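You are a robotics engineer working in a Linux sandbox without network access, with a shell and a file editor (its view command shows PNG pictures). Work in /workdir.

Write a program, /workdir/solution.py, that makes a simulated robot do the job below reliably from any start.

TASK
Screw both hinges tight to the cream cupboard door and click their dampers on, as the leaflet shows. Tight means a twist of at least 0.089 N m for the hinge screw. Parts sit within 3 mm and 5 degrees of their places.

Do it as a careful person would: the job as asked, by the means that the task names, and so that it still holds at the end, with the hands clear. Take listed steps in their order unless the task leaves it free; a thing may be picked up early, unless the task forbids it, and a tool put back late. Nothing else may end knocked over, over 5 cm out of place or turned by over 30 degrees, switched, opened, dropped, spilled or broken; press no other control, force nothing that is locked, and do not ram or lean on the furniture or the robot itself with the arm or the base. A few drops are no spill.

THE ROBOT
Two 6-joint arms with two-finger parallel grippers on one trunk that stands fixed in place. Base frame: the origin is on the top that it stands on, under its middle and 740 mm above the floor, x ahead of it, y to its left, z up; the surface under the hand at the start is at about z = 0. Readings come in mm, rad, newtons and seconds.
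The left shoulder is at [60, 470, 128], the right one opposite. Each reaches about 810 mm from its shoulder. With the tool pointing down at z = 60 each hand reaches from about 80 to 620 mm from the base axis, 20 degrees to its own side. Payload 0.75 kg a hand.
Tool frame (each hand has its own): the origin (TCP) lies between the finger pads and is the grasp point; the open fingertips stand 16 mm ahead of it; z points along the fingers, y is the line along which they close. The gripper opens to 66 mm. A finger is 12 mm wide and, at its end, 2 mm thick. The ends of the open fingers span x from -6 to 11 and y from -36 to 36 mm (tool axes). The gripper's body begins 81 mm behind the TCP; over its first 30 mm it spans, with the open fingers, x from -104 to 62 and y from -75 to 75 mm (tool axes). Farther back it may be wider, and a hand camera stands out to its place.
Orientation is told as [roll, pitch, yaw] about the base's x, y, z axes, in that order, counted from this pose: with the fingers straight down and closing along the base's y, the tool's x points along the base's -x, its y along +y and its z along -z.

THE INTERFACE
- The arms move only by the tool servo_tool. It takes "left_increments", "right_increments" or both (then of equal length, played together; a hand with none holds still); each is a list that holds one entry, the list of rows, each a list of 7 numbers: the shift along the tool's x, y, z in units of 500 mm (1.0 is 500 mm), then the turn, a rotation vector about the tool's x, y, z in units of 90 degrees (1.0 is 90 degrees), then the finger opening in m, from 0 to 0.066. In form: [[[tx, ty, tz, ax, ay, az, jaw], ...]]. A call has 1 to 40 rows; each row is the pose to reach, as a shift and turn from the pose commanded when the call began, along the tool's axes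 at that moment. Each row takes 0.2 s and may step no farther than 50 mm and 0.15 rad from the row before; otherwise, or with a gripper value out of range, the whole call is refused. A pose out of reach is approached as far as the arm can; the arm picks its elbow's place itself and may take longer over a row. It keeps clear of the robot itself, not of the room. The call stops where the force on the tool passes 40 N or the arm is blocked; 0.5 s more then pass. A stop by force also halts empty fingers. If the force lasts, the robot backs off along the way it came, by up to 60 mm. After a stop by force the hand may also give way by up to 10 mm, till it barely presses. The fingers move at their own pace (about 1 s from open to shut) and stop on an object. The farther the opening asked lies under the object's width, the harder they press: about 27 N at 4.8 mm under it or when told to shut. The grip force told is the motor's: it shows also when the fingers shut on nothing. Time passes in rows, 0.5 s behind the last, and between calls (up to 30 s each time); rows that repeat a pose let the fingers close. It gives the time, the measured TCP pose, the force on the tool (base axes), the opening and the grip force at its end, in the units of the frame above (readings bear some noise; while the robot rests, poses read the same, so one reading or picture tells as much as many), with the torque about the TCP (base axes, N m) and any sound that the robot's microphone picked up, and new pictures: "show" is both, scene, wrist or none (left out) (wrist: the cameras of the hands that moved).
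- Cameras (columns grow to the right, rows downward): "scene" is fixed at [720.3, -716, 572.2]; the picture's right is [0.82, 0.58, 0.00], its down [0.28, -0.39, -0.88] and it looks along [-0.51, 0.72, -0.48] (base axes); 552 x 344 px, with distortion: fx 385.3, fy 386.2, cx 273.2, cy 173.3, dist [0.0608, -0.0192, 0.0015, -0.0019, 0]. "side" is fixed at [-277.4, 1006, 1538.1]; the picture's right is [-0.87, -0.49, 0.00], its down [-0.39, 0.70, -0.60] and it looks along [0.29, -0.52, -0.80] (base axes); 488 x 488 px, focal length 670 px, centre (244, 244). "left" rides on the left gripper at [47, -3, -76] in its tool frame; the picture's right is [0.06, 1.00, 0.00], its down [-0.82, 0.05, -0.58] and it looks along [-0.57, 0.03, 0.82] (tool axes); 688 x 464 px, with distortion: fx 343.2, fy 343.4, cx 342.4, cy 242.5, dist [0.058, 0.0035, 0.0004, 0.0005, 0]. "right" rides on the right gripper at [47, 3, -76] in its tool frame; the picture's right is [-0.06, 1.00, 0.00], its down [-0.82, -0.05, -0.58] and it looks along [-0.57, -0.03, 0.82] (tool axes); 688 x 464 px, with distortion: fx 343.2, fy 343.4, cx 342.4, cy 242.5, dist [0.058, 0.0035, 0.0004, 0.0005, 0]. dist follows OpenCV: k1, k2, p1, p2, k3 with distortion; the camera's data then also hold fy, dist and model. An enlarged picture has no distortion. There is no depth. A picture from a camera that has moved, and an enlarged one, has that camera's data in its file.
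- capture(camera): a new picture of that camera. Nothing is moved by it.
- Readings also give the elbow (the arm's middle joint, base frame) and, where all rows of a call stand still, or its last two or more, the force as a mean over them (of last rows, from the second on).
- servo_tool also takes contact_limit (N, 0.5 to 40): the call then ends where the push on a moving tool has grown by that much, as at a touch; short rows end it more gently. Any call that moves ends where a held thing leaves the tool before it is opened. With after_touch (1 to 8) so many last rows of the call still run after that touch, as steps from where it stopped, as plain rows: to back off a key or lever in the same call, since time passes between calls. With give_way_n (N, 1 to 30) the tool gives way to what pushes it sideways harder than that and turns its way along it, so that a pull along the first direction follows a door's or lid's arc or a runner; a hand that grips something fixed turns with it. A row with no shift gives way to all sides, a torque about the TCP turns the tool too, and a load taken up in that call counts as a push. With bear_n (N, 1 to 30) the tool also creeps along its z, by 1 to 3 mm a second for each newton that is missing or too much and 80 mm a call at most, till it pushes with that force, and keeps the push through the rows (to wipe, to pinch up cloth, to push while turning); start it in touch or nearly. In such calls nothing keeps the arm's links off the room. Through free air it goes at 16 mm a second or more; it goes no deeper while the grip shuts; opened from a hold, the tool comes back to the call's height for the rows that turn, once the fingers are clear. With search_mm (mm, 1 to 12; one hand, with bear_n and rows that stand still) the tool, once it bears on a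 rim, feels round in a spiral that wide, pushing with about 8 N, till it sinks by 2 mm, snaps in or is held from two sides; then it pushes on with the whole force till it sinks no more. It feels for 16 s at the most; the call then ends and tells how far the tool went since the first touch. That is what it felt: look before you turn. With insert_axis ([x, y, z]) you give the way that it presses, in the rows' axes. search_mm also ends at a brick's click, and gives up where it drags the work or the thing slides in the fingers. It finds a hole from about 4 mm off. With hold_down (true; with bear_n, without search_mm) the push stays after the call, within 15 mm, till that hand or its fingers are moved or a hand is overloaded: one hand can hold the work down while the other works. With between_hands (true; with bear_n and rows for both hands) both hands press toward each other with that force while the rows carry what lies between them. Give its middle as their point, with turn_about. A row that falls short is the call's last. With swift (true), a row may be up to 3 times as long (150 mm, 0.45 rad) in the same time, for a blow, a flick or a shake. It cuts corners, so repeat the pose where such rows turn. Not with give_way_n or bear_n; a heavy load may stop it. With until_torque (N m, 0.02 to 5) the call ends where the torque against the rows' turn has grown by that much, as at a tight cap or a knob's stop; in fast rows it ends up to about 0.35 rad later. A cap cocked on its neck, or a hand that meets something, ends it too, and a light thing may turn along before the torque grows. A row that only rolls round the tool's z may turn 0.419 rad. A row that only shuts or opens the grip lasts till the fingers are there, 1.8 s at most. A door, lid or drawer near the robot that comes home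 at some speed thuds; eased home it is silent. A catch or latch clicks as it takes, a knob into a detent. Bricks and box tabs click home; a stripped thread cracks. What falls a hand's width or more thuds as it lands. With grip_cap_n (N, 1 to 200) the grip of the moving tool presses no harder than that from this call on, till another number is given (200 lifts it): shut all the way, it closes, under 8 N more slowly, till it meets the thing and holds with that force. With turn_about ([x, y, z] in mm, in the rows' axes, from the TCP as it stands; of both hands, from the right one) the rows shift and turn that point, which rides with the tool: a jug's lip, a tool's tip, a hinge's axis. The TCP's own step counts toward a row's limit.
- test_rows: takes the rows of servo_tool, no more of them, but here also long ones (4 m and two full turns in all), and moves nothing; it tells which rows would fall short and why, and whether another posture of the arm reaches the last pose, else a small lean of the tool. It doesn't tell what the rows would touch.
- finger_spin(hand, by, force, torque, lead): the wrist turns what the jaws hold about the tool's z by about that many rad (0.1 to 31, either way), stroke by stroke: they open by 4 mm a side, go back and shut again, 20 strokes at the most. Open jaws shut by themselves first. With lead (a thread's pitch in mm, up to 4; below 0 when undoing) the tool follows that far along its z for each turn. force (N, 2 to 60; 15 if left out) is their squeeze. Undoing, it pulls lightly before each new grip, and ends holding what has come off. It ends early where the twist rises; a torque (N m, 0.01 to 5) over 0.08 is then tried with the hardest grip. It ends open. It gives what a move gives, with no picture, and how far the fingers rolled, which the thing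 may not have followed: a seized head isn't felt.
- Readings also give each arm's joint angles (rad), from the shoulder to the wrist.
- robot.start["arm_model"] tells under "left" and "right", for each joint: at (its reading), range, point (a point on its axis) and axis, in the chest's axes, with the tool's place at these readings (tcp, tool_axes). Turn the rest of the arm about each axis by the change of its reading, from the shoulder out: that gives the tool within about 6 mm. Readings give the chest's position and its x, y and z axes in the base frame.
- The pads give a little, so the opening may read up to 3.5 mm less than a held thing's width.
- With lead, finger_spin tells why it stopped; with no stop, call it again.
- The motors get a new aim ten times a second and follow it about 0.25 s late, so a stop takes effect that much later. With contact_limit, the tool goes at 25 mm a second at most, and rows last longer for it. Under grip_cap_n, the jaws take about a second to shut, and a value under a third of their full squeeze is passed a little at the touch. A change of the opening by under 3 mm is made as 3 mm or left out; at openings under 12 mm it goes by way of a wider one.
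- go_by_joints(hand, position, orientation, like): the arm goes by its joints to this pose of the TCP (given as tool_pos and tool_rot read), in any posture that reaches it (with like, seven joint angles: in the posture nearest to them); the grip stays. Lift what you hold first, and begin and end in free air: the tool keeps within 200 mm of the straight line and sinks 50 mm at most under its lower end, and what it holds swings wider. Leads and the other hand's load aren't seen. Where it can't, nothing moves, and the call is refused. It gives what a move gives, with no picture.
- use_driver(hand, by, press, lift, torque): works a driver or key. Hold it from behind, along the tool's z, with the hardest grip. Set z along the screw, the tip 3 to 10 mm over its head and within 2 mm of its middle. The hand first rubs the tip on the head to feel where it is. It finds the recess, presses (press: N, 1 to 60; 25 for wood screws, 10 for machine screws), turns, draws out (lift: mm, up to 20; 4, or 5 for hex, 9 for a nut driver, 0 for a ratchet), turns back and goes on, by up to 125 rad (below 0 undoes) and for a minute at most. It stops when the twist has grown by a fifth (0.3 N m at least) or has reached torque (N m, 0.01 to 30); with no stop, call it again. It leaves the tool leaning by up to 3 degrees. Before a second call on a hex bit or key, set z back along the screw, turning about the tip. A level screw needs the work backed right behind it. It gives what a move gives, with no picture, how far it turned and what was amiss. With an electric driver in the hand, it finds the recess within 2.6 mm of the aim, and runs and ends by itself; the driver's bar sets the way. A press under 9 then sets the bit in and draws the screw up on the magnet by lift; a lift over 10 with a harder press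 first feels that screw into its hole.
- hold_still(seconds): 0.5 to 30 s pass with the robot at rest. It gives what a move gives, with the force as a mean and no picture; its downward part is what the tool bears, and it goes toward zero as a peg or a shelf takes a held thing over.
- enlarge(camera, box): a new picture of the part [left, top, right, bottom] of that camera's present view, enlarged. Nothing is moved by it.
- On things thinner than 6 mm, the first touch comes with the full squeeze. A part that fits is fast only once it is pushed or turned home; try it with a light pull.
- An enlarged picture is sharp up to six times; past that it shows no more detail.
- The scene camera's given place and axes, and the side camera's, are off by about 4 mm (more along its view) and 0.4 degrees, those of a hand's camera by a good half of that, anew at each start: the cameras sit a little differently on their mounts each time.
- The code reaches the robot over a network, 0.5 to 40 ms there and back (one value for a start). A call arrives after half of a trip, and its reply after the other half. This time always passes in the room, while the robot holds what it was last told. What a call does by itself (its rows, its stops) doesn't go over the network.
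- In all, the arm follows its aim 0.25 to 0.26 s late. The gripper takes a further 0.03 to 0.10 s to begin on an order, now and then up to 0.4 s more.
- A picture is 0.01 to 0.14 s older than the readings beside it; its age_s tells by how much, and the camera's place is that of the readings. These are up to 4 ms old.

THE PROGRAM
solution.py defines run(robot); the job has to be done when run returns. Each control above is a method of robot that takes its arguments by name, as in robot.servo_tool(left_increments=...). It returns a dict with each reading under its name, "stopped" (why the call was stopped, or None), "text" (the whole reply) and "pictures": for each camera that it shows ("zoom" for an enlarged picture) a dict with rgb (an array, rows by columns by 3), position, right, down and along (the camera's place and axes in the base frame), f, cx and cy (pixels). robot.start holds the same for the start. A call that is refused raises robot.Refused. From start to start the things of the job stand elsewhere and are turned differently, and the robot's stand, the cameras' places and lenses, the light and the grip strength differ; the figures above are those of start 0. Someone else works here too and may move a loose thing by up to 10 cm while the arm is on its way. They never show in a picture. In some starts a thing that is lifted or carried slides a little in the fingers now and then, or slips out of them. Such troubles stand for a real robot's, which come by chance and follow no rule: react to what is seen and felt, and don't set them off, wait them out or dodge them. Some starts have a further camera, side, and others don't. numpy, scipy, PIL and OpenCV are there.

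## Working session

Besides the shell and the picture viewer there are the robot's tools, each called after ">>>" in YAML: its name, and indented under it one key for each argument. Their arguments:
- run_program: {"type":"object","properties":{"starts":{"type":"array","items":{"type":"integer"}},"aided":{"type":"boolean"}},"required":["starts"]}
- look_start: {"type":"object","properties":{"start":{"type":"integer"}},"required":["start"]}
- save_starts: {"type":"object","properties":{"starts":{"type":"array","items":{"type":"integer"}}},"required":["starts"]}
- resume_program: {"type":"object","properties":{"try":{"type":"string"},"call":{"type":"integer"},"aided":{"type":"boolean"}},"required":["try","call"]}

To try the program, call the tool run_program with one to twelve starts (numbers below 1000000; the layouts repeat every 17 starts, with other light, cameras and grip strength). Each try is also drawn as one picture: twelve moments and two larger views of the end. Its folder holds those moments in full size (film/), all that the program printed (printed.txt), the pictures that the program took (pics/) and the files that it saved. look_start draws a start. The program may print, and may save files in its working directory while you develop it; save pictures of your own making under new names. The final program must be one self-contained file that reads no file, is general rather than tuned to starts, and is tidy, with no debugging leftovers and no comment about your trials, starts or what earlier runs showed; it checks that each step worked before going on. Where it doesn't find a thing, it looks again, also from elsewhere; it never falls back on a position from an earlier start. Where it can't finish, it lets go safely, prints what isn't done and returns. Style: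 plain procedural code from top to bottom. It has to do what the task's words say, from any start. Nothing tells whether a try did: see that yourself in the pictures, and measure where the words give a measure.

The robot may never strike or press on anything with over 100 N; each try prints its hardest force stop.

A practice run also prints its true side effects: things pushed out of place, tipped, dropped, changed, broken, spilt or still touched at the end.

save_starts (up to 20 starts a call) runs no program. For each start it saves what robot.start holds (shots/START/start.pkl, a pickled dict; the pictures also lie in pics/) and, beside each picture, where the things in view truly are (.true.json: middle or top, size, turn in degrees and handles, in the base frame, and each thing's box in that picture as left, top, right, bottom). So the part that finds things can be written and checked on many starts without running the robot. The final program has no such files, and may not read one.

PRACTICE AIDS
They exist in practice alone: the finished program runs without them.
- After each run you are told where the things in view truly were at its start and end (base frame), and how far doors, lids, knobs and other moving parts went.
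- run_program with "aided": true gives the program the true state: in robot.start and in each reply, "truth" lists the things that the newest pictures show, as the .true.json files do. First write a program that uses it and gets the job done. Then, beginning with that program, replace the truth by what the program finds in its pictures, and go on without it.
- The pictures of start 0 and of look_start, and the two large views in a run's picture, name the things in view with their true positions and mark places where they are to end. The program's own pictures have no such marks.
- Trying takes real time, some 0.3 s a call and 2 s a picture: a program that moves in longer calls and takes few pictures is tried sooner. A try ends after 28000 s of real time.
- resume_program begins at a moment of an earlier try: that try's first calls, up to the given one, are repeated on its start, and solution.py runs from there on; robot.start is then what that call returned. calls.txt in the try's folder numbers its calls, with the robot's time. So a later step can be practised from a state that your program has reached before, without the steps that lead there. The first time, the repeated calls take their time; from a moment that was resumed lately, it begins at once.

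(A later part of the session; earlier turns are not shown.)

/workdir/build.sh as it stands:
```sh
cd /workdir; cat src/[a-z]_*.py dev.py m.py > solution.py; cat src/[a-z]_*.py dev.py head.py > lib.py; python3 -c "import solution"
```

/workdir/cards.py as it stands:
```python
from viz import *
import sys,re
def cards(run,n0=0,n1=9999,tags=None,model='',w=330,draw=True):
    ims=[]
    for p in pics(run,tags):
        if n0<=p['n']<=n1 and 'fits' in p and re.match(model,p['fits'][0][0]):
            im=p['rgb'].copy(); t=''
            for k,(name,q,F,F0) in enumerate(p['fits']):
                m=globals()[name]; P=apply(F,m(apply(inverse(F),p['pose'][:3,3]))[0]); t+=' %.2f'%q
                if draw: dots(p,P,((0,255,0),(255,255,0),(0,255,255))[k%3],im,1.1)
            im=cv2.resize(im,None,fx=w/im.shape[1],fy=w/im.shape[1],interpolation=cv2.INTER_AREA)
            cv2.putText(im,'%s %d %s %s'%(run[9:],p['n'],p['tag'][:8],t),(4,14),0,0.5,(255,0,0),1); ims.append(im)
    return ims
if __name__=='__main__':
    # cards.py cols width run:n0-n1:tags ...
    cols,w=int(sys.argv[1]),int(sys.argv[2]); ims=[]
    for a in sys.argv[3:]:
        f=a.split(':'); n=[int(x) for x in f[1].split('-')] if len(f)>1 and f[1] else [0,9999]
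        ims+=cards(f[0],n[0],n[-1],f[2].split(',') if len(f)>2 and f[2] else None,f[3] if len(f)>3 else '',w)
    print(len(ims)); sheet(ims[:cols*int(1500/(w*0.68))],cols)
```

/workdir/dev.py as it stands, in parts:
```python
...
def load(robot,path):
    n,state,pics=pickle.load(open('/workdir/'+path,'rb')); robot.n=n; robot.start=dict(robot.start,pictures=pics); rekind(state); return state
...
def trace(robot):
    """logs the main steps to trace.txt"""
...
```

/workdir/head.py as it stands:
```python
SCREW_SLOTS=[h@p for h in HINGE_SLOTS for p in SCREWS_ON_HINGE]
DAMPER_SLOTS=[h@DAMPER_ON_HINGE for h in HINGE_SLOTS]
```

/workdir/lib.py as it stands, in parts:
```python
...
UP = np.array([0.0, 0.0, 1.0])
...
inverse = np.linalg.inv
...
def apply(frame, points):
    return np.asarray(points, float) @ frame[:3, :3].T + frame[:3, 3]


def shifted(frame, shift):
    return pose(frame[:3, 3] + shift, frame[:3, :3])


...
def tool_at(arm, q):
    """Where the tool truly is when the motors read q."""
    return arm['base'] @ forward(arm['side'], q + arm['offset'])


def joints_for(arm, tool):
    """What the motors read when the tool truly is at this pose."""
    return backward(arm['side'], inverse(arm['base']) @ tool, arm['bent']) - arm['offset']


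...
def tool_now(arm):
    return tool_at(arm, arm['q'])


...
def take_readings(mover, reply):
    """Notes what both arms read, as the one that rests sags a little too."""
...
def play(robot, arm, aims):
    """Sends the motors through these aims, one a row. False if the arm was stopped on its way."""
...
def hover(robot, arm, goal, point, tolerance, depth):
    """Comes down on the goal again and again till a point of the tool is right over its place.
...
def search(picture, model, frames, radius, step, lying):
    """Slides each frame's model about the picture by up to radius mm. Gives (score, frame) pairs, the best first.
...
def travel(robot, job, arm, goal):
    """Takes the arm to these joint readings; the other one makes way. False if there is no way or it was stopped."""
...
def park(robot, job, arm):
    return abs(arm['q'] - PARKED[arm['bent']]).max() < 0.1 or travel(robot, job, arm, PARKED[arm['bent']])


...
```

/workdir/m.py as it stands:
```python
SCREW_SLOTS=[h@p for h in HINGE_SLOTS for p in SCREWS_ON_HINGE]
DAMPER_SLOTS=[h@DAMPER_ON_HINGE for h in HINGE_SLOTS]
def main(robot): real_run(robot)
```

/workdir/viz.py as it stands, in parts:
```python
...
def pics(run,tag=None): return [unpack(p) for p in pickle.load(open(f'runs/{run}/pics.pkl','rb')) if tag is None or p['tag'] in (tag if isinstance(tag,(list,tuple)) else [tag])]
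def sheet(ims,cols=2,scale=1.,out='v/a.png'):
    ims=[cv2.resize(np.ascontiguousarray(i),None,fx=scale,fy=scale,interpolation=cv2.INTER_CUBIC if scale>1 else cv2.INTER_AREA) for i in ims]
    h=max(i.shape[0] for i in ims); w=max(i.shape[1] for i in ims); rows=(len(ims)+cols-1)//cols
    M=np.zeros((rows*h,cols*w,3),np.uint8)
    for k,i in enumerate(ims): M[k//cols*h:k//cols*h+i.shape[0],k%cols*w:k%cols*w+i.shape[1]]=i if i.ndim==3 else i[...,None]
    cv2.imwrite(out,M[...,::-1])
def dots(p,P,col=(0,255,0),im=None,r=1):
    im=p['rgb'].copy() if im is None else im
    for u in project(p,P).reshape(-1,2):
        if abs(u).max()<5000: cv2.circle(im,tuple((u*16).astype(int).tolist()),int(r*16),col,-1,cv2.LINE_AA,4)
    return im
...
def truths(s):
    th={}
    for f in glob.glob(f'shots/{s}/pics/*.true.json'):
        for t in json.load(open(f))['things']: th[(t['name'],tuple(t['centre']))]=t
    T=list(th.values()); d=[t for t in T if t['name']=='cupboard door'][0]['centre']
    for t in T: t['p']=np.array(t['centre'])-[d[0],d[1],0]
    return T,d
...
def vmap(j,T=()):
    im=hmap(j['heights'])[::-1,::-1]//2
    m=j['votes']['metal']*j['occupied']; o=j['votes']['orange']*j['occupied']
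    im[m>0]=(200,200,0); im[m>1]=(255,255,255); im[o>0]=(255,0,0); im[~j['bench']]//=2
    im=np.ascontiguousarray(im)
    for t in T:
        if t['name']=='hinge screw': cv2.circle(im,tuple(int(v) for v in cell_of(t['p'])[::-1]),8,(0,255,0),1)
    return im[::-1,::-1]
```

```bash
cd /workdir; python3 - <<'E'
import pickle
from viz import *
L=pickle.load(open('runs/050_start9/log.pkl','rb'))
for n,name,k,r in L:
    if n in(1294,1299,1308,1330,1336,1430) or 960<n<992 and name!='servo_tool':
        print(n)
        for x in r.get('truth',[]):
            if 'electric' in x['name'] or 'block' in x['name']: print('   ',{a:b for a,b in x.items() if a not in('box','boxes','shut_open','moves','handles')})
T,d=truths(111 if False else 9) if False else (None,None)
E
sed -n 740,781p runs/050_start9/trace.txt | grep -v -E 'play in feed|register' | cut -c1-200 | tail -16
```

```text
961
    {'name': 'electric cross screwdriver', 'centre': [408.0, -292.0, 243.0], 'size': [42.0, 42.0, 134.0], 'yaw': -64.0, 'tilt': 6, 'foot_top_z': [174.0, 311.0]}
    {'name': 'electric cross screwdriver shaft', 'centre': [417.0, -288.0, 139.0], 'axis': [-0.09, -0.04, 1.0], 'pivot': [421.0, -286.0, 90.0], 'now': -6901.3}
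    {'name': 'tool block', 'centre': [434.0, -325.0, 35.0], 'size': [190.0, 70.0, 70.0], 'yaw': -62.0, 'tilt': 0, 'foot_top_z': [0.0, 70.0]}
964
    {'name': 'electric cross screwdriver', 'centre': [408.0, -292.0, 243.0], 'size': [42.0, 42.0, 134.0], 'yaw': -64.0, 'tilt': 6, 'foot_top_z': [174.0, 312.0]}
    {'name': 'electric cross screwdriver shaft', 'centre': [417.0, -288.0, 139.0], 'axis': [-0.09, -0.04, 1.0], 'pivot': [421.0, -286.0, 90.0], 'now': -6901.3}
    {'name': 'tool block', 'centre': [434.0, -325.0, 35.0], 'size': [190.0, 70.0, 70.0], 'yaw': -62.0, 'tilt': 0, 'foot_top_z': [0.0, 70.0]}
968
    {'name': 'electric cross screwdriver', 'centre': [407.0, -293.0, 243.0], 'size': [42.0, 42.0, 134.0], 'yaw': -64.0, 'tilt': 6, 'foot_top_z': [174.0, 312.0]}
    {'name': 'electric cross screwdriver shaft', 'centre': [417.0, -288.0, 140.0], 'axis': [-0.09, -0.04, 0.99], 'pivot': [421.0, -286.0, 91.0], 'now': -6901.3}
    {'name': 'tool block', 'centre': [434.0, -325.0, 35.0], 'size': [190.0, 70.0, 70.0], 'yaw': -62.0, 'tilt': 0, 'foot_top_z': [0.0, 70.0]}
970
    {'name': 'electric cross screwdriver', 'centre': [407.0, -293.0, 243.0], 'size': [42.0, 42.0, 134.0], 'yaw': -64.0, 'tilt': 6, 'foot_top_z': [174.0, 312.0]}
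    {'name': 'electric cross screwdriver shaft', 'centre': [417.0, -288.0, 140.0], 'axis': [-0.09, -0.04, 0.99], 'pivot': [422.0, -286.0, 91.0], 'now': -6901.3}
    {'name': 'tool block', 'centre': [434.0, -325.0, 35.0], 'size': [190.0, 70.0, 70.0], 'yaw': -62.0, 'tilt': 0, 'foot_top_z': [0.0, 70.0]}
975
    {'name': 'electric cross screwdriver', 'centre': [410.0, -289.0, 247.0], 'size': [42.0, 42.0, 134.0], 'yaw': -64.0, 'tilt': 2, 'foot_top_z': [179.0, 315.0]}
    {'name': 'electric cross screwdriver shaft', 'centre': [413.0, -286.0, 144.0], 'axis': [-0.02, -0.03, 1.0], 'pivot': [414.0, -284.0, 94.0], 'now': -6901.3}
    {'name': 'tool block', 'centre': [434.0, -325.0, 35.0], 'size': [190.0, 70.0, 70.0], 'yaw': -62.0, 'tilt': 0, 'foot_top_z': [0.0, 70.0]}
979
    {'name': 'electric cross screwdriver', 'centre': [411.0, -288.0, 250.0], 'size': [42.0, 42.0, 134.0], 'yaw': -64.0, 'tilt': 2, 'foot_top_z': [182.0, 318.0]}
    {'name': 'electric cross screwdriver shaft', 'centre': [413.0, -285.0, 146.0], 'axis': [-0.03, -0.03, 1.0], 'pivot': [415.0, -283.0, 97.0], 'now': -6901.3}
    {'name': 'tool block', 'centre': [434.0, -325.0, 35.0], 'size': [190.0, 70.0, 70.0], 'yaw': -62.0, 'tilt': 0, 'foot_top_z': [0.0, 70.0]}
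989
    {'name': 'electric cross screwdriver', 'centre': [411.0, -289.0, 159.0], 'size': [42.0, 42.0, 134.0], 'yaw': -64.0, 'tilt': 2, 'foot_top_z': [91.0, 227.0]}
    {'name': 'electric cross screwdriver shaft', 'centre': [413.0, -287.0, 55.0], 'axis': [-0.02, -0.02, 1.0], 'pivot': [414.0, -286.0, 6.0], 'now': -6901.3}
    {'name': 'tool block', 'centre': [433.0, -325.0, 35.0], 'size': [190.0, 70.0, 70.0], 'yaw': -62.0, 'tilt': 0, 'foot_top_z': [0.0, 70.0]}
1294
    {'name': 'electric cross screwdriver', 'centre': [411.0, -289.0, 159.0], 'size': [42.0, 42.0, 134.0], 'yaw': -64.0, 'tilt': 2, 'foot_top_z': [91.0, 227.0]}
    {'name': 'electric cross screwdriver shaft', 'centre': [413.0, -287.0, 55.0], 'axis': [-0.02, -0.02, 1.0], 'pivot': [414.0, -286.0, 6.0], 'now': -6901.3}
    {'name': 'tool block', 'centre': [433.0, -325.0, 35.0], 'size': [190.0, 70.0, 70.0], 'yaw': -62.0, 'tilt': 0, 'foot_top_z': [0.0, 70.0]}
1299
    {'name': 'electric cross screwdriver', 'centre': [411.0, -289.0, 159.0], 'size': [42.0, 42.0, 134.0], 'yaw': -64.0, 'tilt': 2, 'foot_top_z': [91.0, 227.0]}
    {'name': 'electric cross screwdriver shaft', 'centre': [413.0, -287.0, 55.0], 'axis': [-0.02, -0.02, 1.0], 'pivot': [414.0, -286.0, 6.0], 'now': -6901.3}
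    {'name': 'tool block', 'centre': [433.0, -325.0, 35.0], 'size': [190.0, 70.0, 70.0], 'yaw': -62.0, 'tilt': 0, 'foot_top_z': [0.0, 70.0]}
1308
    {'name': 'electric cross screwdriver', 'centre': [333.0, 55.0, 208.0], 'size': [42.0, 42.0, 134.0], 'yaw': -26.0, 'tilt': 2, 'foot_top_z': [140.0, 276.0]}
    {'name': 'electric cross screwdriver shaft', 'centre': [335.0, 58.0, 104.0], 'axis': [-0.01, -0.03, 1.0], 'pivot': [335.0, 59.0, 55.0], 'now': -6901.3}
    {'name': 'tool block', 'centre': [433.0, -325.0, 35.0], 'size': [190.0, 70.0, 70.0], 'yaw': -62.0, 'tilt': 0, 'foot_top_z': [0.0, 70.0]}
1330
    {'name': 'electric cross screwdriver', 'centre': [410.0, -289.0, 240.0], 'size': [42.0, 42.0, 134.0], 'yaw': -64.0, 'tilt': 3, 'foot_top_z': [172.0, 308.0]}
    {'name': 'electric cross screwdriver shaft', 'centre': [415.0, -287.0, 136.0], 'axis': [-0.05, -0.03, 1.0], 'pivot': [418.0, -285.0, 87.0], 'now': -9169.4}
    {'name': 'tool block', 'centre': [433.0, -325.0, 35.0], 'size': [190.0, 70.0, 70.0], 'yaw': -62.0, 'tilt': 0, 'foot_top_z': [0.0, 70.0]}
1336
    {'name': 'electric cross screwdriver', 'centre': [409.0, -291.0, 240.0], 'size': [42.0, 42.0, 134.0], 'yaw': -64.0, 'tilt': 4, 'foot_top_z': [172.0, 308.0]}
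    {'name': 'electric cross screwdriver shaft', 'centre': [415.0, -288.0, 136.0], 'axis': [-0.06, -0.03, 1.0], 'pivot': [417.0, -287.0, 87.0], 'now': -9169.4}
    {'name': 'tool block', 'centre': [433.0, -325.0, 35.0], 'size': [190.0, 70.0, 70.0], 'yaw': -62.0, 'tilt': 0, 'foot_top_z': [0.0, 70.0]}
1430
    {'name': 'electric cross screwdriver shaft', 'centre': [377.0, -344.0, 169.0], 'axis': [-0.15, -0.26, -0.95], 'pivot': [384.0, -332.0, 216.0], 'now': -15633.1}
    {'name': 'tool block', 'centre': [431.0, -326.0, 35.0], 'size': [190.0, 70.0, 70.0], 'yaw': -60.0, 'tilt': 0, 'foot_top_z': [0.0, 70.0]}
    {'name': 'electric cross screwdriver', 'centre': [361.0, -371.0, 70.0], 'size': [42.0, 42.0, 134.0], 'yaw': 58.0, 'tilt': 163, 'foot_top_z': [-1.0, 140.0]}
969-970 sight_bit [145.96  -2.74  14.71] [-117.05  207.33   97.88]
954-970 locate_bit True [146.14  -3.05  14.74] tip [ 8.58  0.55 20.77]
975-975 best_fit block_hole_model q 0.71 <[ -11.6 -268.9   67. ] z[0. 0. 1.]> d [ 3.58 -2.85 -2.99]
975-975 best_fit bit_model q 0.69 <[ -16.8 -262.2   95.2] z[-0.05 -0.02  1.  ]> d 
974-975 sight_bit [145.24  -0.77  13.14] [-183.49   69.27   91.5 ]
979-979 best_fit block_hole_model q 0.73 <[ -17.3 -268.    69.6] z[0. 0. 1.]> d [-2.11 -1.95 -0.4 ]
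979-979 best_fit bit_model q 0.70 <[ -11.9 -257.4   98.2] z[-0.08 -0.14  0.99]> d 
978-979 sight_bit [144.02   0.83  18.34] [ 86.72 235.45 102.01]
971-979 locate_bit True [145.8   -2.62  15.  ] tip [ 1.61  4.08 26.6 ]
979-982 hover r True at [ -16.04 -266.02   78.07] miss [-0.85  0.01  1.07]
983   play in return_driver nose [ -14.82 -267.61   57.36] tips [  -0.23 -261.25  202.32] F (0.70 0.20 3.90) click
989-989 best_fit handle_model q 0.80 <[ -17.3 -268.1  150.6] z[-0. -0.  1.]> d [-2.08 -2.12  0.58]
988-989 find_handle <[ -17.3 -268.1  150.6] z[-0. -0.  1.]> [-2.08 -2.12  0.58] [ 0.07 -0.05  2.83] tool [ -12.87 -266.47  211.53]
990-992 bend_wrist True
952-992 return_driver True
## driven 992
```

```bash
cd /workdir; python3 - <<'E'
from viz import *
P=pics('050_start9')
ims=[]
for p in P:
    if p['n'] in (290,291,293,351,352,354,440,441,443,680,681,683):
        im=p['rgb'].copy()
        for name,q,F,F0 in p.get('fits',[]):
            m=globals()[name]; dots(p,apply(F,m(apply(inverse(F),p['pose'][:3,3]))[0][::2]),(0,255,0),im,0.8)
        im=cv2.resize(im,None,fx=500/im.shape[1],fy=500/im.shape[1],interpolation=cv2.INTER_AREA); cv2.putText(im,'%d %s'%(p['n'],p['side']),(4,14),0,0.5,(255,0,0),1); ims.append(im)
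sheet(ims,3)
import pickle
L=pickle.load(open('runs/050_start9/log.pkl','rb'))
for n,name,k,r in L:
    if n in(290,293,351,354,440,443,680,683):
        print(n,[(x['name'][:11],x['centre'],x.get('yaw'),x.get('tilt')) for x in r.get('truth',[]) if x['name'] in('hinge screw','cupboard door') or 'cup' in x['name'] or 'hinge' in x['name']])
E
```

```text
290 [('cup hinge', [294.0, -120.0, 22.0], -90.0, 0), ('cup hinge', [294.0, 80.0, 22.0], -90.0, 0), ('hinge dampe', [504.0, 348.0, 9.0], 18.0, 0), ('hinge screw', [336.0, -96.0, 25.0], -179.0, 0), ('hinge screw', [335.0, -144.0, 34.0], -63.0, 4), ('hinge dampe', [411.0, 225.0, 9.0], 0.0, 0), ('cupboard do', [430.0, -20.0, 9.0], -90.0, 0)]
293 [('cup hinge', [294.0, -120.0, 22.0], -90.0, 0), ('cup hinge', [294.0, 80.0, 22.0], -90.0, 0), ('hinge dampe', [504.0, 348.0, 9.0], 18.0, 0), ('hinge screw', [335.0, -96.0, 25.0], -179.0, 0), ('hinge screw', [337.0, -143.0, 27.0], -71.0, 19), ('hinge dampe', [411.0, 225.0, 9.0], 0.0, 0), ('cupboard do', [430.0, -20.0, 9.0], -90.0, 0)]
351 [('cup hinge', [294.0, -120.0, 22.0], -90.0, 0), ('cup hinge', [294.0, 80.0, 22.0], -90.0, 0), ('hinge dampe', [504.0, 348.0, 9.0], 18.0, 0), ('hinge screw', [335.0, -96.0, 25.0], -179.0, 0), ('hinge screw', [336.0, -144.0, 34.0], -86.0, 1), ('hinge dampe', [411.0, 225.0, 9.0], 0.0, 0), ('cupboard do', [430.0, -20.0, 9.0], -90.0, 0)]
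354 [('cup hinge', [295.0, -120.0, 22.0], -90.0, 0), ('cup hinge', [294.0, 80.0, 22.0], -90.0, 0), ('hinge dampe', [504.0, 348.0, 9.0], 18.0, 0), ('hinge screw', [335.0, -96.0, 25.0], -179.0, 0), ('hinge screw', [338.0, -144.0, 28.0], -87.0, 8), ('hinge dampe', [411.0, 225.0, 9.0], 0.0, 0), ('cupboard do', [430.0, -20.0, 9.0], -90.0, 0)]
440 [('cup hinge', [295.0, -120.0, 22.0], -90.0, 0), ('cup hinge', [294.0, 80.0, 22.0], -90.0, 0), ('hinge dampe', [504.0, 348.0, 9.0], 18.0, 0), ('hinge screw', [335.0, -96.0, 25.0], -179.0, 0), ('hinge screw', [335.0, -144.0, 35.0], -111.0, 1), ('hinge dampe', [411.0, 225.0, 9.0], 0.0, 0), ('cupboard do', [430.0, -20.0, 9.0], -90.0, 0)]
443 [('cup hinge', [295.0, -120.0, 22.0], -90.0, 0), ('cup hinge', [294.0, 80.0, 22.0], -90.0, 0), ('hinge dampe', [504.0, 348.0, 9.0], 18.0, 0), ('hinge screw', [335.0, -96.0, 25.0], -179.0, 0), ('hinge screw', [337.0, -144.0, 28.0], -111.0, 5), ('hinge dampe', [411.0, 225.0, 9.0], 0.0, 0), ('cupboard do', [430.0, -20.0, 9.0], -90.0, 0)]
680 [('cup hinge', [295.0, -120.0, 22.0], -90.0, 0), ('cup hinge', [294.0, 80.0, 22.0], -90.0, 0), ('hinge dampe', [504.0, 348.0, 9.0], 18.0, 0), ('hinge screw', [335.0, -96.0, 25.0], -179.0, 0), ('hinge screw', [350.0, -40.0, 21.0], -50.0, 80), ('hinge dampe', [411.0, 225.0, 9.0], 0.0, 0), ('hinge screw', [313.0, -326.0, 3.0], -57.0, 80), ('hinge screw', [336.0, -144.0, 34.0], 54.0, 1), ('cupboard do', [430.0, -20.0, 9.0], -90.0, 0)]
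683 [('cup hinge', [295.0, -119.0, 22.0], -90.0, 0), ('cup hinge', [295.0, 81.0, 22.0], -90.0, 0), ('hinge dampe', [504.0, 348.0, 9.0], 18.0, 0), ('hinge screw', [336.0, -95.0, 25.0], -179.0, 0), ('hinge screw', [351.0, -40.0, 21.0], -50.0, 80), ('hinge dampe', [411.0, 225.0, 9.0], 0.0, 0), ('hinge screw', [313.0, -326.0, 3.0], -57.0, 80), ('hinge screw', [336.0, -143.0, 25.0], 54.0, 0), ('cupboard do', [430.0, -19.0, 9.0], -90.0, 0)]
```

View /workdir/v/a.png

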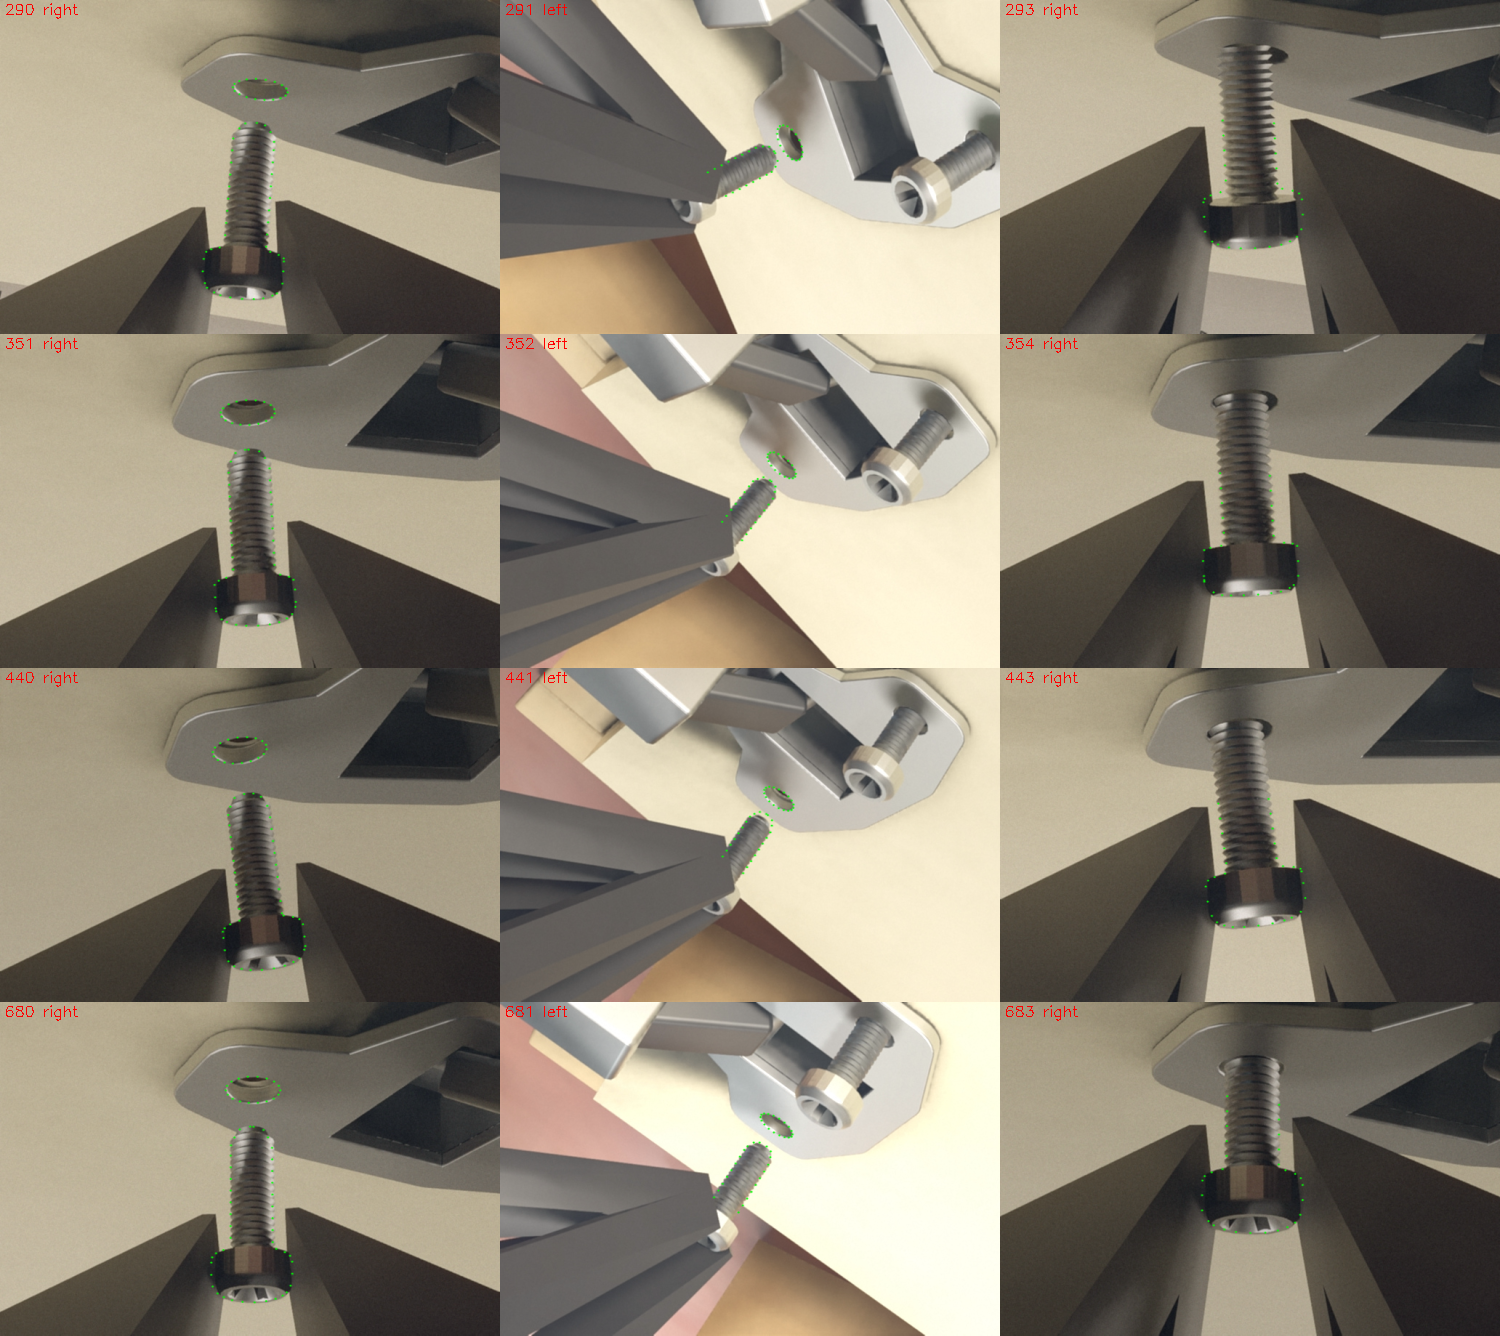

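```bash
cd /workdir; python3 - <<'E'
from viz import *
P=pickle.load(open('runs/050_start9/pics.pkl','rb'))
T=[]
for p in P:
    if p['n'] in (239,290,351,440,501,680,744): T.append((p['n'],p['side'],p['q'].round(4).tolist())); print(p['n'],p['side'],p['q'])
open('m.py','w').write(open('head.py').read()+'''
T=%r
def main(robot):
    job=load(robot,'runs/050_start9/hinges.pkl')
    arm=job['arms']['right']; park(robot,job,arm['other']); arm['jaw']=20.
    for n,side,q in T:
        tool=tool_at(arm,np.array(q)); nose=apply(inverse(tool),apply(tool,[1.5,0,14.5])-UP*15)
        goal=shifted(tool,UP*14)
        travel(robot,job,arm,joints_for(arm,shifted(goal,UP*16)))
        for rep in range(2):
            plunge=hover(robot,arm,goal,nose,0.3,12.5)
            at=lambda: apply(tool_now(arm),nose)
            p0=at(); q0=arm['q']
            take_readings(arm,robot.hold_still(seconds=1.5)); p1=at()
            take_readings(arm,robot.hold_still(seconds=3)); p2=at()
            play(robot,arm,plunge[:2] if rep else plunge); p3=at()
            print(n,'rest',p1-p0,p2-p0,'plunge',p3-p2,'dq',(arm['q']-q0)*1000,'want',(plunge[1 if rep else -1]-(2*plunge[0]-plunge[1]))*1000)
'''%T)
E
sh build.sh
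```

```text
239 right [ 1.25  0.5   1.71 -0.91  1.2   2.14]
290 right [ 1.06  0.15  2.36 -1.88  0.56  2.29]
351 right [ 1.08  0.16  2.27 -1.45  0.57  2.14]
440 right [ 1.05  0.14  2.29 -1.52  0.5   2.23]
501 right [ 1.11  0.19  2.25 -1.45  0.66  2.2 ]
680 right [ 1.    0.12  2.31 -1.61  0.4   2.05]
744 right [ 1.29  0.83  1.04 -0.75  1.02  1.41]
```

>>> resume_program:
  try: "050_start9"
  call: 193

```text
start 9: the program ran to its end; ended at 724 s after 110 calls; force stops 0; side effects: none; picture: runs/051_start9/film.png
truly, at the start (base frame, mm): cup hinge middle [268.0, 404.0, 11.0], turned 38.0 degrees; cup hinge middle [288.0, 233.0, 15.0], turned -73.0 degrees; hinge damper middle [504.0, 348.0, 9.0], turned 18.0 degrees; hinge screw middle [143.0, -173.0, 3.0], turned 77.0 degrees; hinge damper middle [411.0, 225.0, 9.0], turned 0.0 degrees; hinge screw middle [313.0, -326.0, 3.0], turned -57.0 degrees; electric cross screwdriver middle [412.0, -288.0, 159.0], turned -62.0 degrees; way bar (green end pushed in: it drives in; red: o middle [408.0, -290.0, 108.0], slid to 5.0 (shut -5.0, open 5.0); electric cross screwdriver shaft middle [413.0, -287.0, 55.0], turned to 0.0 degrees (shut 0.0, open 360.0); cupboard door middle [430.0, -20.0, 9.0], turned -90.0 degrees; tool block middle [434.0, -325.0, 35.0], turned -62.0 degrees; leaflet middle [692.0, -6.0, 133.0], turned -90.0 degrees
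truly, at the end (base frame, mm): cup hinge middle [294.0, -120.0, 22.0], turned -90.0 degrees; cup hinge middle [294.0, 80.0, 22.0], turned -90.0 degrees; hinge damper middle [504.0, 348.0, 9.0], turned 18.0 degrees; hinge screw middle [143.0, -173.0, 3.0], turned 77.0 degrees; hinge damper middle [411.0, 225.0, 9.0], turned 0.0 degrees; cupboard door middle [430.0, -20.0, 9.0], turned -90.0 degrees; leaflet middle [692.0, -6.0, 133.0], turned -90.0 degrees; way bar (green end pushed in: it drives in; red: o middle [408.0, -290.0, 108.0], slid to 5.0 (shut -5.0, open 5.0); electric cross screwdriver middle [412.0, -288.0, 159.0], turned -62.0 degrees; tool block middle [434.0, -325.0, 35.0], turned -62.0 degrees
truly, parts that move: way bar (green end pushed in: it drives in; red: o slides from -5 (shut) to 5 (open) mm: 5 at the start, 5 to 5 on the way, 5 at the end; electric cross screwdriver shaft turns from 0 (shut) to 360 (open) degrees: 0 at the start, 0 to 0 on the way, 0 at the end
239 rest [ 0.1  -0.42 -0.42] [ 0.2  -1.05 -1.05] plunge [ -0.22  -0.1  -12.06] dq [ -1.72  23.6    9.71  -7.98 -18.26  25.32] want [ -0.05  23.97   8.21 -11.23 -18.44  28.74]
239 rest [ 0.11 -0.35 -0.42] [ 0.22 -0.8  -0.94] plunge [ 0.17  0.2  -1.94] dq [-0.77  5.9   2.11 -3.25 -2.51  8.44] want [-0.02  7.9   2.88 -3.69 -6.2   9.58]
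290 rest [-0.1  -0.24 -0.53] [-0.42 -0.49 -1.15] plunge [ -0.5    0.98 -11.95] dq [  0.97  39.23   7.4  -76.69  10.46  84.16] want [ -0.01  39.1    8.18 -81.52  15.64  93.24]
290 rest [-0.15 -0.36 -0.43] [-0.16 -0.8  -1.28] plunge [-0.21  0.57 -3.7 ] dq [ -1.18  13.06   2.28 -21.42  -0.39  22.5 ] want [ -0.    12.83   2.94 -27.82   4.71  31.73]
351 rest [ 0.1  -0.13 -0.63] [-0.02 -0.57 -1.15] plunge [  0.47  -0.1  -10.56] dq [  0.7   32.89  12.36 -83.85  -0.39  92.15] want [ -0.02  34.36  10.19 -74.99  -4.21  87.33]
351 rest [-0.35 -0.54 -0.96] [-0.47 -1.09 -1.48] plunge [ 0.63 -0.89 -3.7 ] dq [ -1.49  11.78   4.75 -16.59   1.16  21.91] want [ -0.01  11.36   3.52 -25.18  -1.57  29.27]
440 rest [ 0.46 -1.57 -1.13] [ 0.43 -1.91 -1.87] plunge [  0.98   1.11 -10.39] dq [  0.05  37.15   7.69 -89.51   5.75 100.92] want [ -0.01  34.94  10.55 -92.27  -1.48 103.07]
440 rest [-0.12 -0.34 -0.53] [-0.54 -0.67 -1.28] plunge [ 2.2  -0.24 -1.04] dq [  0.58   9.64   2.39 -32.07   8.97  38.75] want [ -0.    11.4    3.74 -30.58  -1.15  34.17]
501 rest [-0.02 -0.33 -0.34] [-0.02 -0.88 -1.07] plunge [ -0.22   1.13 -10.96] dq [ -1.33  32.1    8.69 -57.45  -8.45  66.49] want [ -0.03  34.61   9.   -61.01  -3.82  75.12]
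501 rest [ 0.53 -1.39 -1.24] [ 0.31 -1.73 -1.77] plunge [ 0.41  0.1  -3.09] dq [ -1.43  13.15   3.26 -16.77   2.81  24.12] want [ -0.01  11.38   3.17 -20.24  -1.56  24.96]
680 rest [-0.28 -0.46 -1.06] [-0.21 -0.82 -1.91] plunge [  2.06  -0.34 -10.54] dq [  -1.52   37.68    5.68 -104.48    8.63  118.86] want [   0.01   35.25   11.   -127.09    7.8   135.42]
680 rest [-0.04 -0.25 -0.29] [-0.34 -0.69 -0.96] plunge [ 0.27  0.32 -2.96] dq [  0.05  10.3    3.67 -34.71   0.66  36.72] want [  0.    11.56   3.87 -42.83   0.16  45.59]
744 rest [-0.01 -0.22 -0.82] [ 0.28 -0.71 -1.85] plunge [-0.35  0.62 -9.98] dq [ -0.68  13.37  14.78 -11.02 -21.4   21.27] want [ -0.05  15.45  13.85 -13.8  -20.46  25.09]
744 rest [ 0.16 -0.52 -0.74] [ 0.43 -0.91 -1.86] plunge [ 0.46  0.51 -3.33] dq [-1.31  6.98  4.86 -6.12 -7.29 14.19] want [-0.02  5.03  4.84 -4.58 -6.91  8.39]
```

```bash
cd /workdir; python3 - <<'E'
s=open('m.py').read()
s=s[:s.index("        for rep in range(2):")]+'''        res=[]
        for rep in range(6):
            plunge=hover(robot,arm,goal,nose,0.3,12.5)
            at=lambda: apply(tool_now(arm),nose)
            p0=at()
            if rep%3==1: time.sleep(1.5)
            if rep%3==2: time.sleep(1.5); play(robot,arm,[arm['aim']+(plunge[1]-arm['aim'])*t for t in np.arange(1,9)/8])
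            else: play(robot,arm,plunge[:2])
            res.append(at()-p0)
        print(n,'q5 %.2f'%q[4],'now',res[0],res[3],'pause',res[1],res[4],'slow',res[2],res[5])
'''
open('m.py','w').write(s)
E
sh build.sh; sed -n 68,660p runs/050_start9/trace.txt | awk -F'[- ]' '$1>=574 && $1<=612' | cut -c1-170
```

```text
574-574 relay_way 3.87 l <[-75.  -18.   22.4] z[0.67 0.72 0.16]>
576-576 best_fit screw_model q 0.88 <[-74.9 -17.9  48.4] z[0.67 0.72 0.18]> d [ 0.43  0.45 -0.64]
576-576 find_load l True held [ 2.01  0.05 17.3 ] p53 skew1 w 7.50 at [-74.92 -17.85  48.4 ]
574-581 lay_down <[-75.  -18.   22.4] z[0.67 0.72 0.16]>
581-581 choose_way l 0
583-583 best_fit screw_model q 0.26 <[-77.9 -15.   22.5] z[0.51 0.85 0.13]> d 
586-586 best_fit screw_model q 0.43 <[-75.7 -16.4  22.3] z[0.64 0.74 0.2 ]> d 
586-586 relay_way 6.85 l <[-252.   -42.     4.4] z[-0.96 -0.24  0.16]>
586-586 choose_way l None
589-589 best_fit screw_model q 0.32 <[-76.1 -16.6  22.9] z[0.63 0.75 0.19]> d 
592-592 best_fit screw_model q 0.39 <[-75.8 -16.8  22.1] z[0.63 0.77 0.09]> d 
592-592 relay_way 8.53 l <[-255.   -36.     4.4] z[0.9  0.41 0.16]>
592-592 choose_way l None
595-595 best_fit screw_model q 0.34 <[-75.7 -16.4  22.9] z[0.64 0.75 0.18]> d 
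598-598 best_fit screw_model q 0.36 <[-75.5 -16.6  22.7] z[0.64 0.74 0.19]> d 
598-603 survey_again 
603-603 hint screw [-78. -21.   0.]
606-606 best_fit screw_model q 0.25 <[-77.  -15.5  22. ] z[0.63 0.78 0.08]> d 
606-606 hint screw [  63. -588.    0.]
609-609 best_fit screw_model q 0.00 <[  62.9 -605.8    4.4] z[0.21 0.97 0.16]> d 
609-609 hint screw [ 108. -561.    0.]
611-611 best_fit screw_model q 0.00 <[ 100.3 -549.     4.4] z[-0.15  0.98  0.16]> d 
611-611 hint screw [ -84. -447.    0.]
```

>>> resume_program:
  try: "050_start9"
  call: 193

```text
start 9: the program ran to its end; ended at 1137 s after 272 calls; force stops 0; side effects: none; picture: runs/052_start9/film.png
truly, at the start (base frame, mm): cup hinge middle [268.0, 404.0, 11.0], turned 38.0 degrees; cup hinge middle [288.0, 233.0, 15.0], turned -73.0 degrees; hinge damper middle [504.0, 348.0, 9.0], turned 18.0 degrees; hinge screw middle [143.0, -173.0, 3.0], turned 77.0 degrees; hinge damper middle [411.0, 225.0, 9.0], turned 0.0 degrees; hinge screw middle [313.0, -326.0, 3.0], turned -57.0 degrees; electric cross screwdriver middle [412.0, -288.0, 159.0], turned -62.0 degrees; way bar (green end pushed in: it drives in; red: o middle [408.0, -290.0, 108.0], slid to 5.0 (shut -5.0, open 5.0); electric cross screwdriver shaft middle [413.0, -287.0, 55.0], turned to 0.0 degrees (shut 0.0, open 360.0); cupboard door middle [430.0, -20.0, 9.0], turned -90.0 degrees; tool block middle [434.0, -325.0, 35.0], turned -62.0 degrees; leaflet middle [692.0, -6.0, 133.0], turned -90.0 degrees
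truly, at the end (base frame, mm): cup hinge middle [294.0, -120.0, 22.0], turned -90.0 degrees; cup hinge middle [294.0, 80.0, 22.0], turned -90.0 degrees; hinge damper middle [504.0, 348.0, 9.0], turned 18.0 degrees; hinge screw middle [143.0, -173.0, 3.0], turned 77.0 degrees; hinge damper middle [411.0, 225.0, 9.0], turned 0.0 degrees; cupboard door middle [430.0, -20.0, 9.0], turned -90.0 degrees; leaflet middle [692.0, -6.0, 133.0], turned -90.0 degrees; way bar (green end pushed in: it drives in; red: o middle [408.0, -290.0, 108.0], slid to 5.0 (shut -5.0, open 5.0); electric cross screwdriver middle [412.0, -288.0, 159.0], turned -62.0 degrees; tool block middle [434.0, -325.0, 35.0], turned -62.0 degrees
truly, parts that move: way bar (green end pushed in: it drives in; red: o slides from -5 (shut) to 5 (open) mm: 5 at the start, 5 to 5 on the way, 5 at the end; electric cross screwdriver shaft turns from 0 (shut) to 360 (open) degrees: 0 at the start, 0 to 0 on the way, 0 at the end
239 q5 1.20 now [-0.   -0.39 -4.33] [-0.   -0.53 -3.72] pause [-0.15 -0.23 -5.16] [-0.02 -0.44 -4.34] slow [ 0.37 -0.35 -4.84] [-0.5  -0.25 -3.21]
290 q5 0.56 now [-0.09 -0.41 -2.81] [ 0.11  0.23 -4.06] pause [ 0.18 -0.18 -4.7 ] [ 0.73 -0.36 -4.29] slow [-0.51 -0.16 -3.68] [ 0.18 -0.4  -4.36]
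351 q5 0.57 now [-0.04 -0.15 -3.95] [-0.55 -0.56 -3.76] pause [-0.15 -0.26 -3.84] [ 0.23  0.11 -4.68] slow [-0.1  -0.16 -4.48] [ 0.32 -0.46 -3.95]
440 q5 0.50 now [ 0.36  0.73 -4.65] [-0.45 -0.49 -4.09] pause [-0.28 -0.77 -4.19] [-0.04  0.61 -4.4 ] slow [-0.37 -0.29 -3.86] [ 0.82 -0.7  -4.09]
501 q5 0.66 now [ 0.06  0.67 -5.07] [-0.15 -0.65 -3.29] pause [-0.01  0.38 -3.31] [ 0.75 -1.   -5.51] slow [-0.28 -0.23 -3.93] [ 0.58 -1.14 -2.77]
680 q5 0.40 now [ 0.62 -0.06 -3.98] [ 0.86 -0.69 -5.92] pause [-0.41 -0.7  -4.3 ] [-0.27 -0.2  -5.44] slow [ 0.12 -0.94 -3.3 ] [-0.08 -0.25 -3.41]
744 q5 1.02 now [ 0.05 -0.02 -3.88] [ 0.15  0.02 -4.58] pause [ 0.51  0.05 -3.97] [-0.46 -0.43 -6.13] slow [ 0.15 -0.41 -4.7 ] [ 0.3   0.03 -4.88]
```

```bash
cd /workdir; python3 - <<'E'
import glob,pickle,re,numpy as np
rows=[]
for f in sorted(glob.glob('runs/0[3-5]*/trace.txt')):
    T=open(f).read().split('\n'); L=None
    for i,l in enumerate(T):
        if 'play in push_screw_in' in l:
            n=int(l.split()[0]); nose=np.array(re.search(r'nose \[(.*?)\]',l).group(1).split(),float)
            s=[x for x in T[max(0,i-3):i] if 'sight_screw' in x]
            if not s or 'tip [' not in s[-1]: continue
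            side=s[-1].split()[2]; tip=np.array(re.search(r'tip \[(.*?)\]',s[-1]).group(1).split(),float); ax=np.array(re.search(r'axis \[(.*?)\]',s[-1]).group(1).split(),float)
            if L is None: L={a:d for a,b,c,d in pickle.load(open(f.replace('trace.txt','log.pkl'),'rb'))}
            q=L[n][{'l':'left','r':'right'}[side]+'_joint angles']
            rows.append((f[5:-10],side,round(nose[1]/24.)*24,q[5],q[4],nose[2]<17.4,np.hypot(*tip[:2]),np.hypot(*ax[:2]),int(re.search(r' p(-?\d+)',s[-1]).group(1))))
print(len(rows),np.mean([r[5] for r in rows]))
for lo,hi in((0,.5),(.5,.7),(.7,.9),(.9,1.1),(1.1,1.4),(1.4,3)):
    R=[r for r in rows if lo<=r[3]<hi]; print('q5',lo,len(R),np.mean([r[5] for r in R]).round(2) if R else '')
import collections
D=collections.defaultdict(list)
for r in rows: D[r[1],r[2]].append(r[5])
print({k:(len(v),round(np.mean(v),2)) for k,v in D.items()})
for r in rows:
    if not r[5]: print(r[0],r[1],r[2],'q5 %.2f q4 %.2f miss %.2f tilt %.2f p%d'%(r[3],r[4],*r[6:]))
E
python3 cards.py 3 500 050_start9:576-606
```

```text
77 0.6753246753246753
q5 0 4 0.75
q5 0.5 12 0.25
q5 0.7 6 0.67
q5 0.9 9 1.0
q5 1.1 18 0.72
q5 1.4 28 0.71
{('r', 120): (10, np.float64(0.9)), ('r', 72): (21, np.float64(0.76)), ('r', -72): (19, np.float64(0.53)), ('l', 120): (6, np.float64(0.83)), ('r', -120): (19, np.float64(0.53)), ('l', -72): (2, np.float64(1.0))}
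043_start16 r -72 q5 1.76 q4 -0.82 miss 0.55 tilt 0.07 p60
044_start0 r 72 q5 0.41 q4 -0.62 miss 0.31 tilt 0.02 p50
044_start0 r -72 q5 0.58 q4 -1.03 miss 0.49 tilt 0.01 p44
044_start0 r -72 q5 0.64 q4 -1.15 miss 0.51 tilt 0.02 p47
044_start0 r -72 q5 0.65 q4 -0.94 miss 0.37 tilt 0.01 p43
044_start1 r -72 q5 1.88 q4 0.56 miss 0.36 tilt 0.02 p49
044_start1 r -72 q5 1.75 q4 0.54 miss 0.29 tilt 0.01 p45
044_start1 r -72 q5 1.70 q4 0.53 miss 0.36 tilt 0.02 p45
044_start2 r 72 q5 1.36 q4 1.02 miss 0.27 tilt 0.01 p56
044_start2 r 72 q5 1.36 q4 1.02 miss 0.42 tilt 0.04 p58
044_start4 r -72 q5 1.80 q4 0.61 miss 0.32 tilt 0.04 p46
044_start4 r -72 q5 1.77 q4 0.62 miss 0.31 tilt 0.04 p46
050_start0 l 120 q5 1.82 q4 0.38 miss 0.16 tilt 0.00 p44
050_start13 r 120 q5 1.14 q4 0.99 miss 0.15 tilt 0.02 p52
050_start7 r -120 q5 1.85 q4 0.55 miss 0.24 tilt 0.00 p44
050_start9 r -120 q5 0.58 q4 -1.95 miss 0.30 tilt 0.06 p49
050_start9 r -120 q5 0.58 q4 -1.55 miss 0.35 tilt 0.08 p51
050_start9 r -120 q5 0.80 q4 -2.00 miss 0.38 tilt 0.02 p58
050_start9 r -120 q5 0.89 q4 -2.14 miss 0.46 tilt 0.03 p65
050_start9 r -120 q5 0.51 q4 -1.63 miss 0.18 tilt 0.02 p48
050_start9 r -120 q5 0.64 q4 -2.13 miss 0.35 tilt 0.00 p55
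050_start9 r -120 q5 0.67 q4 -1.53 miss 0.30 tilt 0.01 p50
050_start9 r -120 q5 0.56 q4 -2.40 miss 0.25 tilt 0.02 p56
050_start9 r 72 q5 1.18 q4 -0.85 miss 0.09 tilt 0.01 p48
050_start9 r 72 q5 1.11 q4 -0.92 miss 0.30 tilt 0.02 p48
8
```

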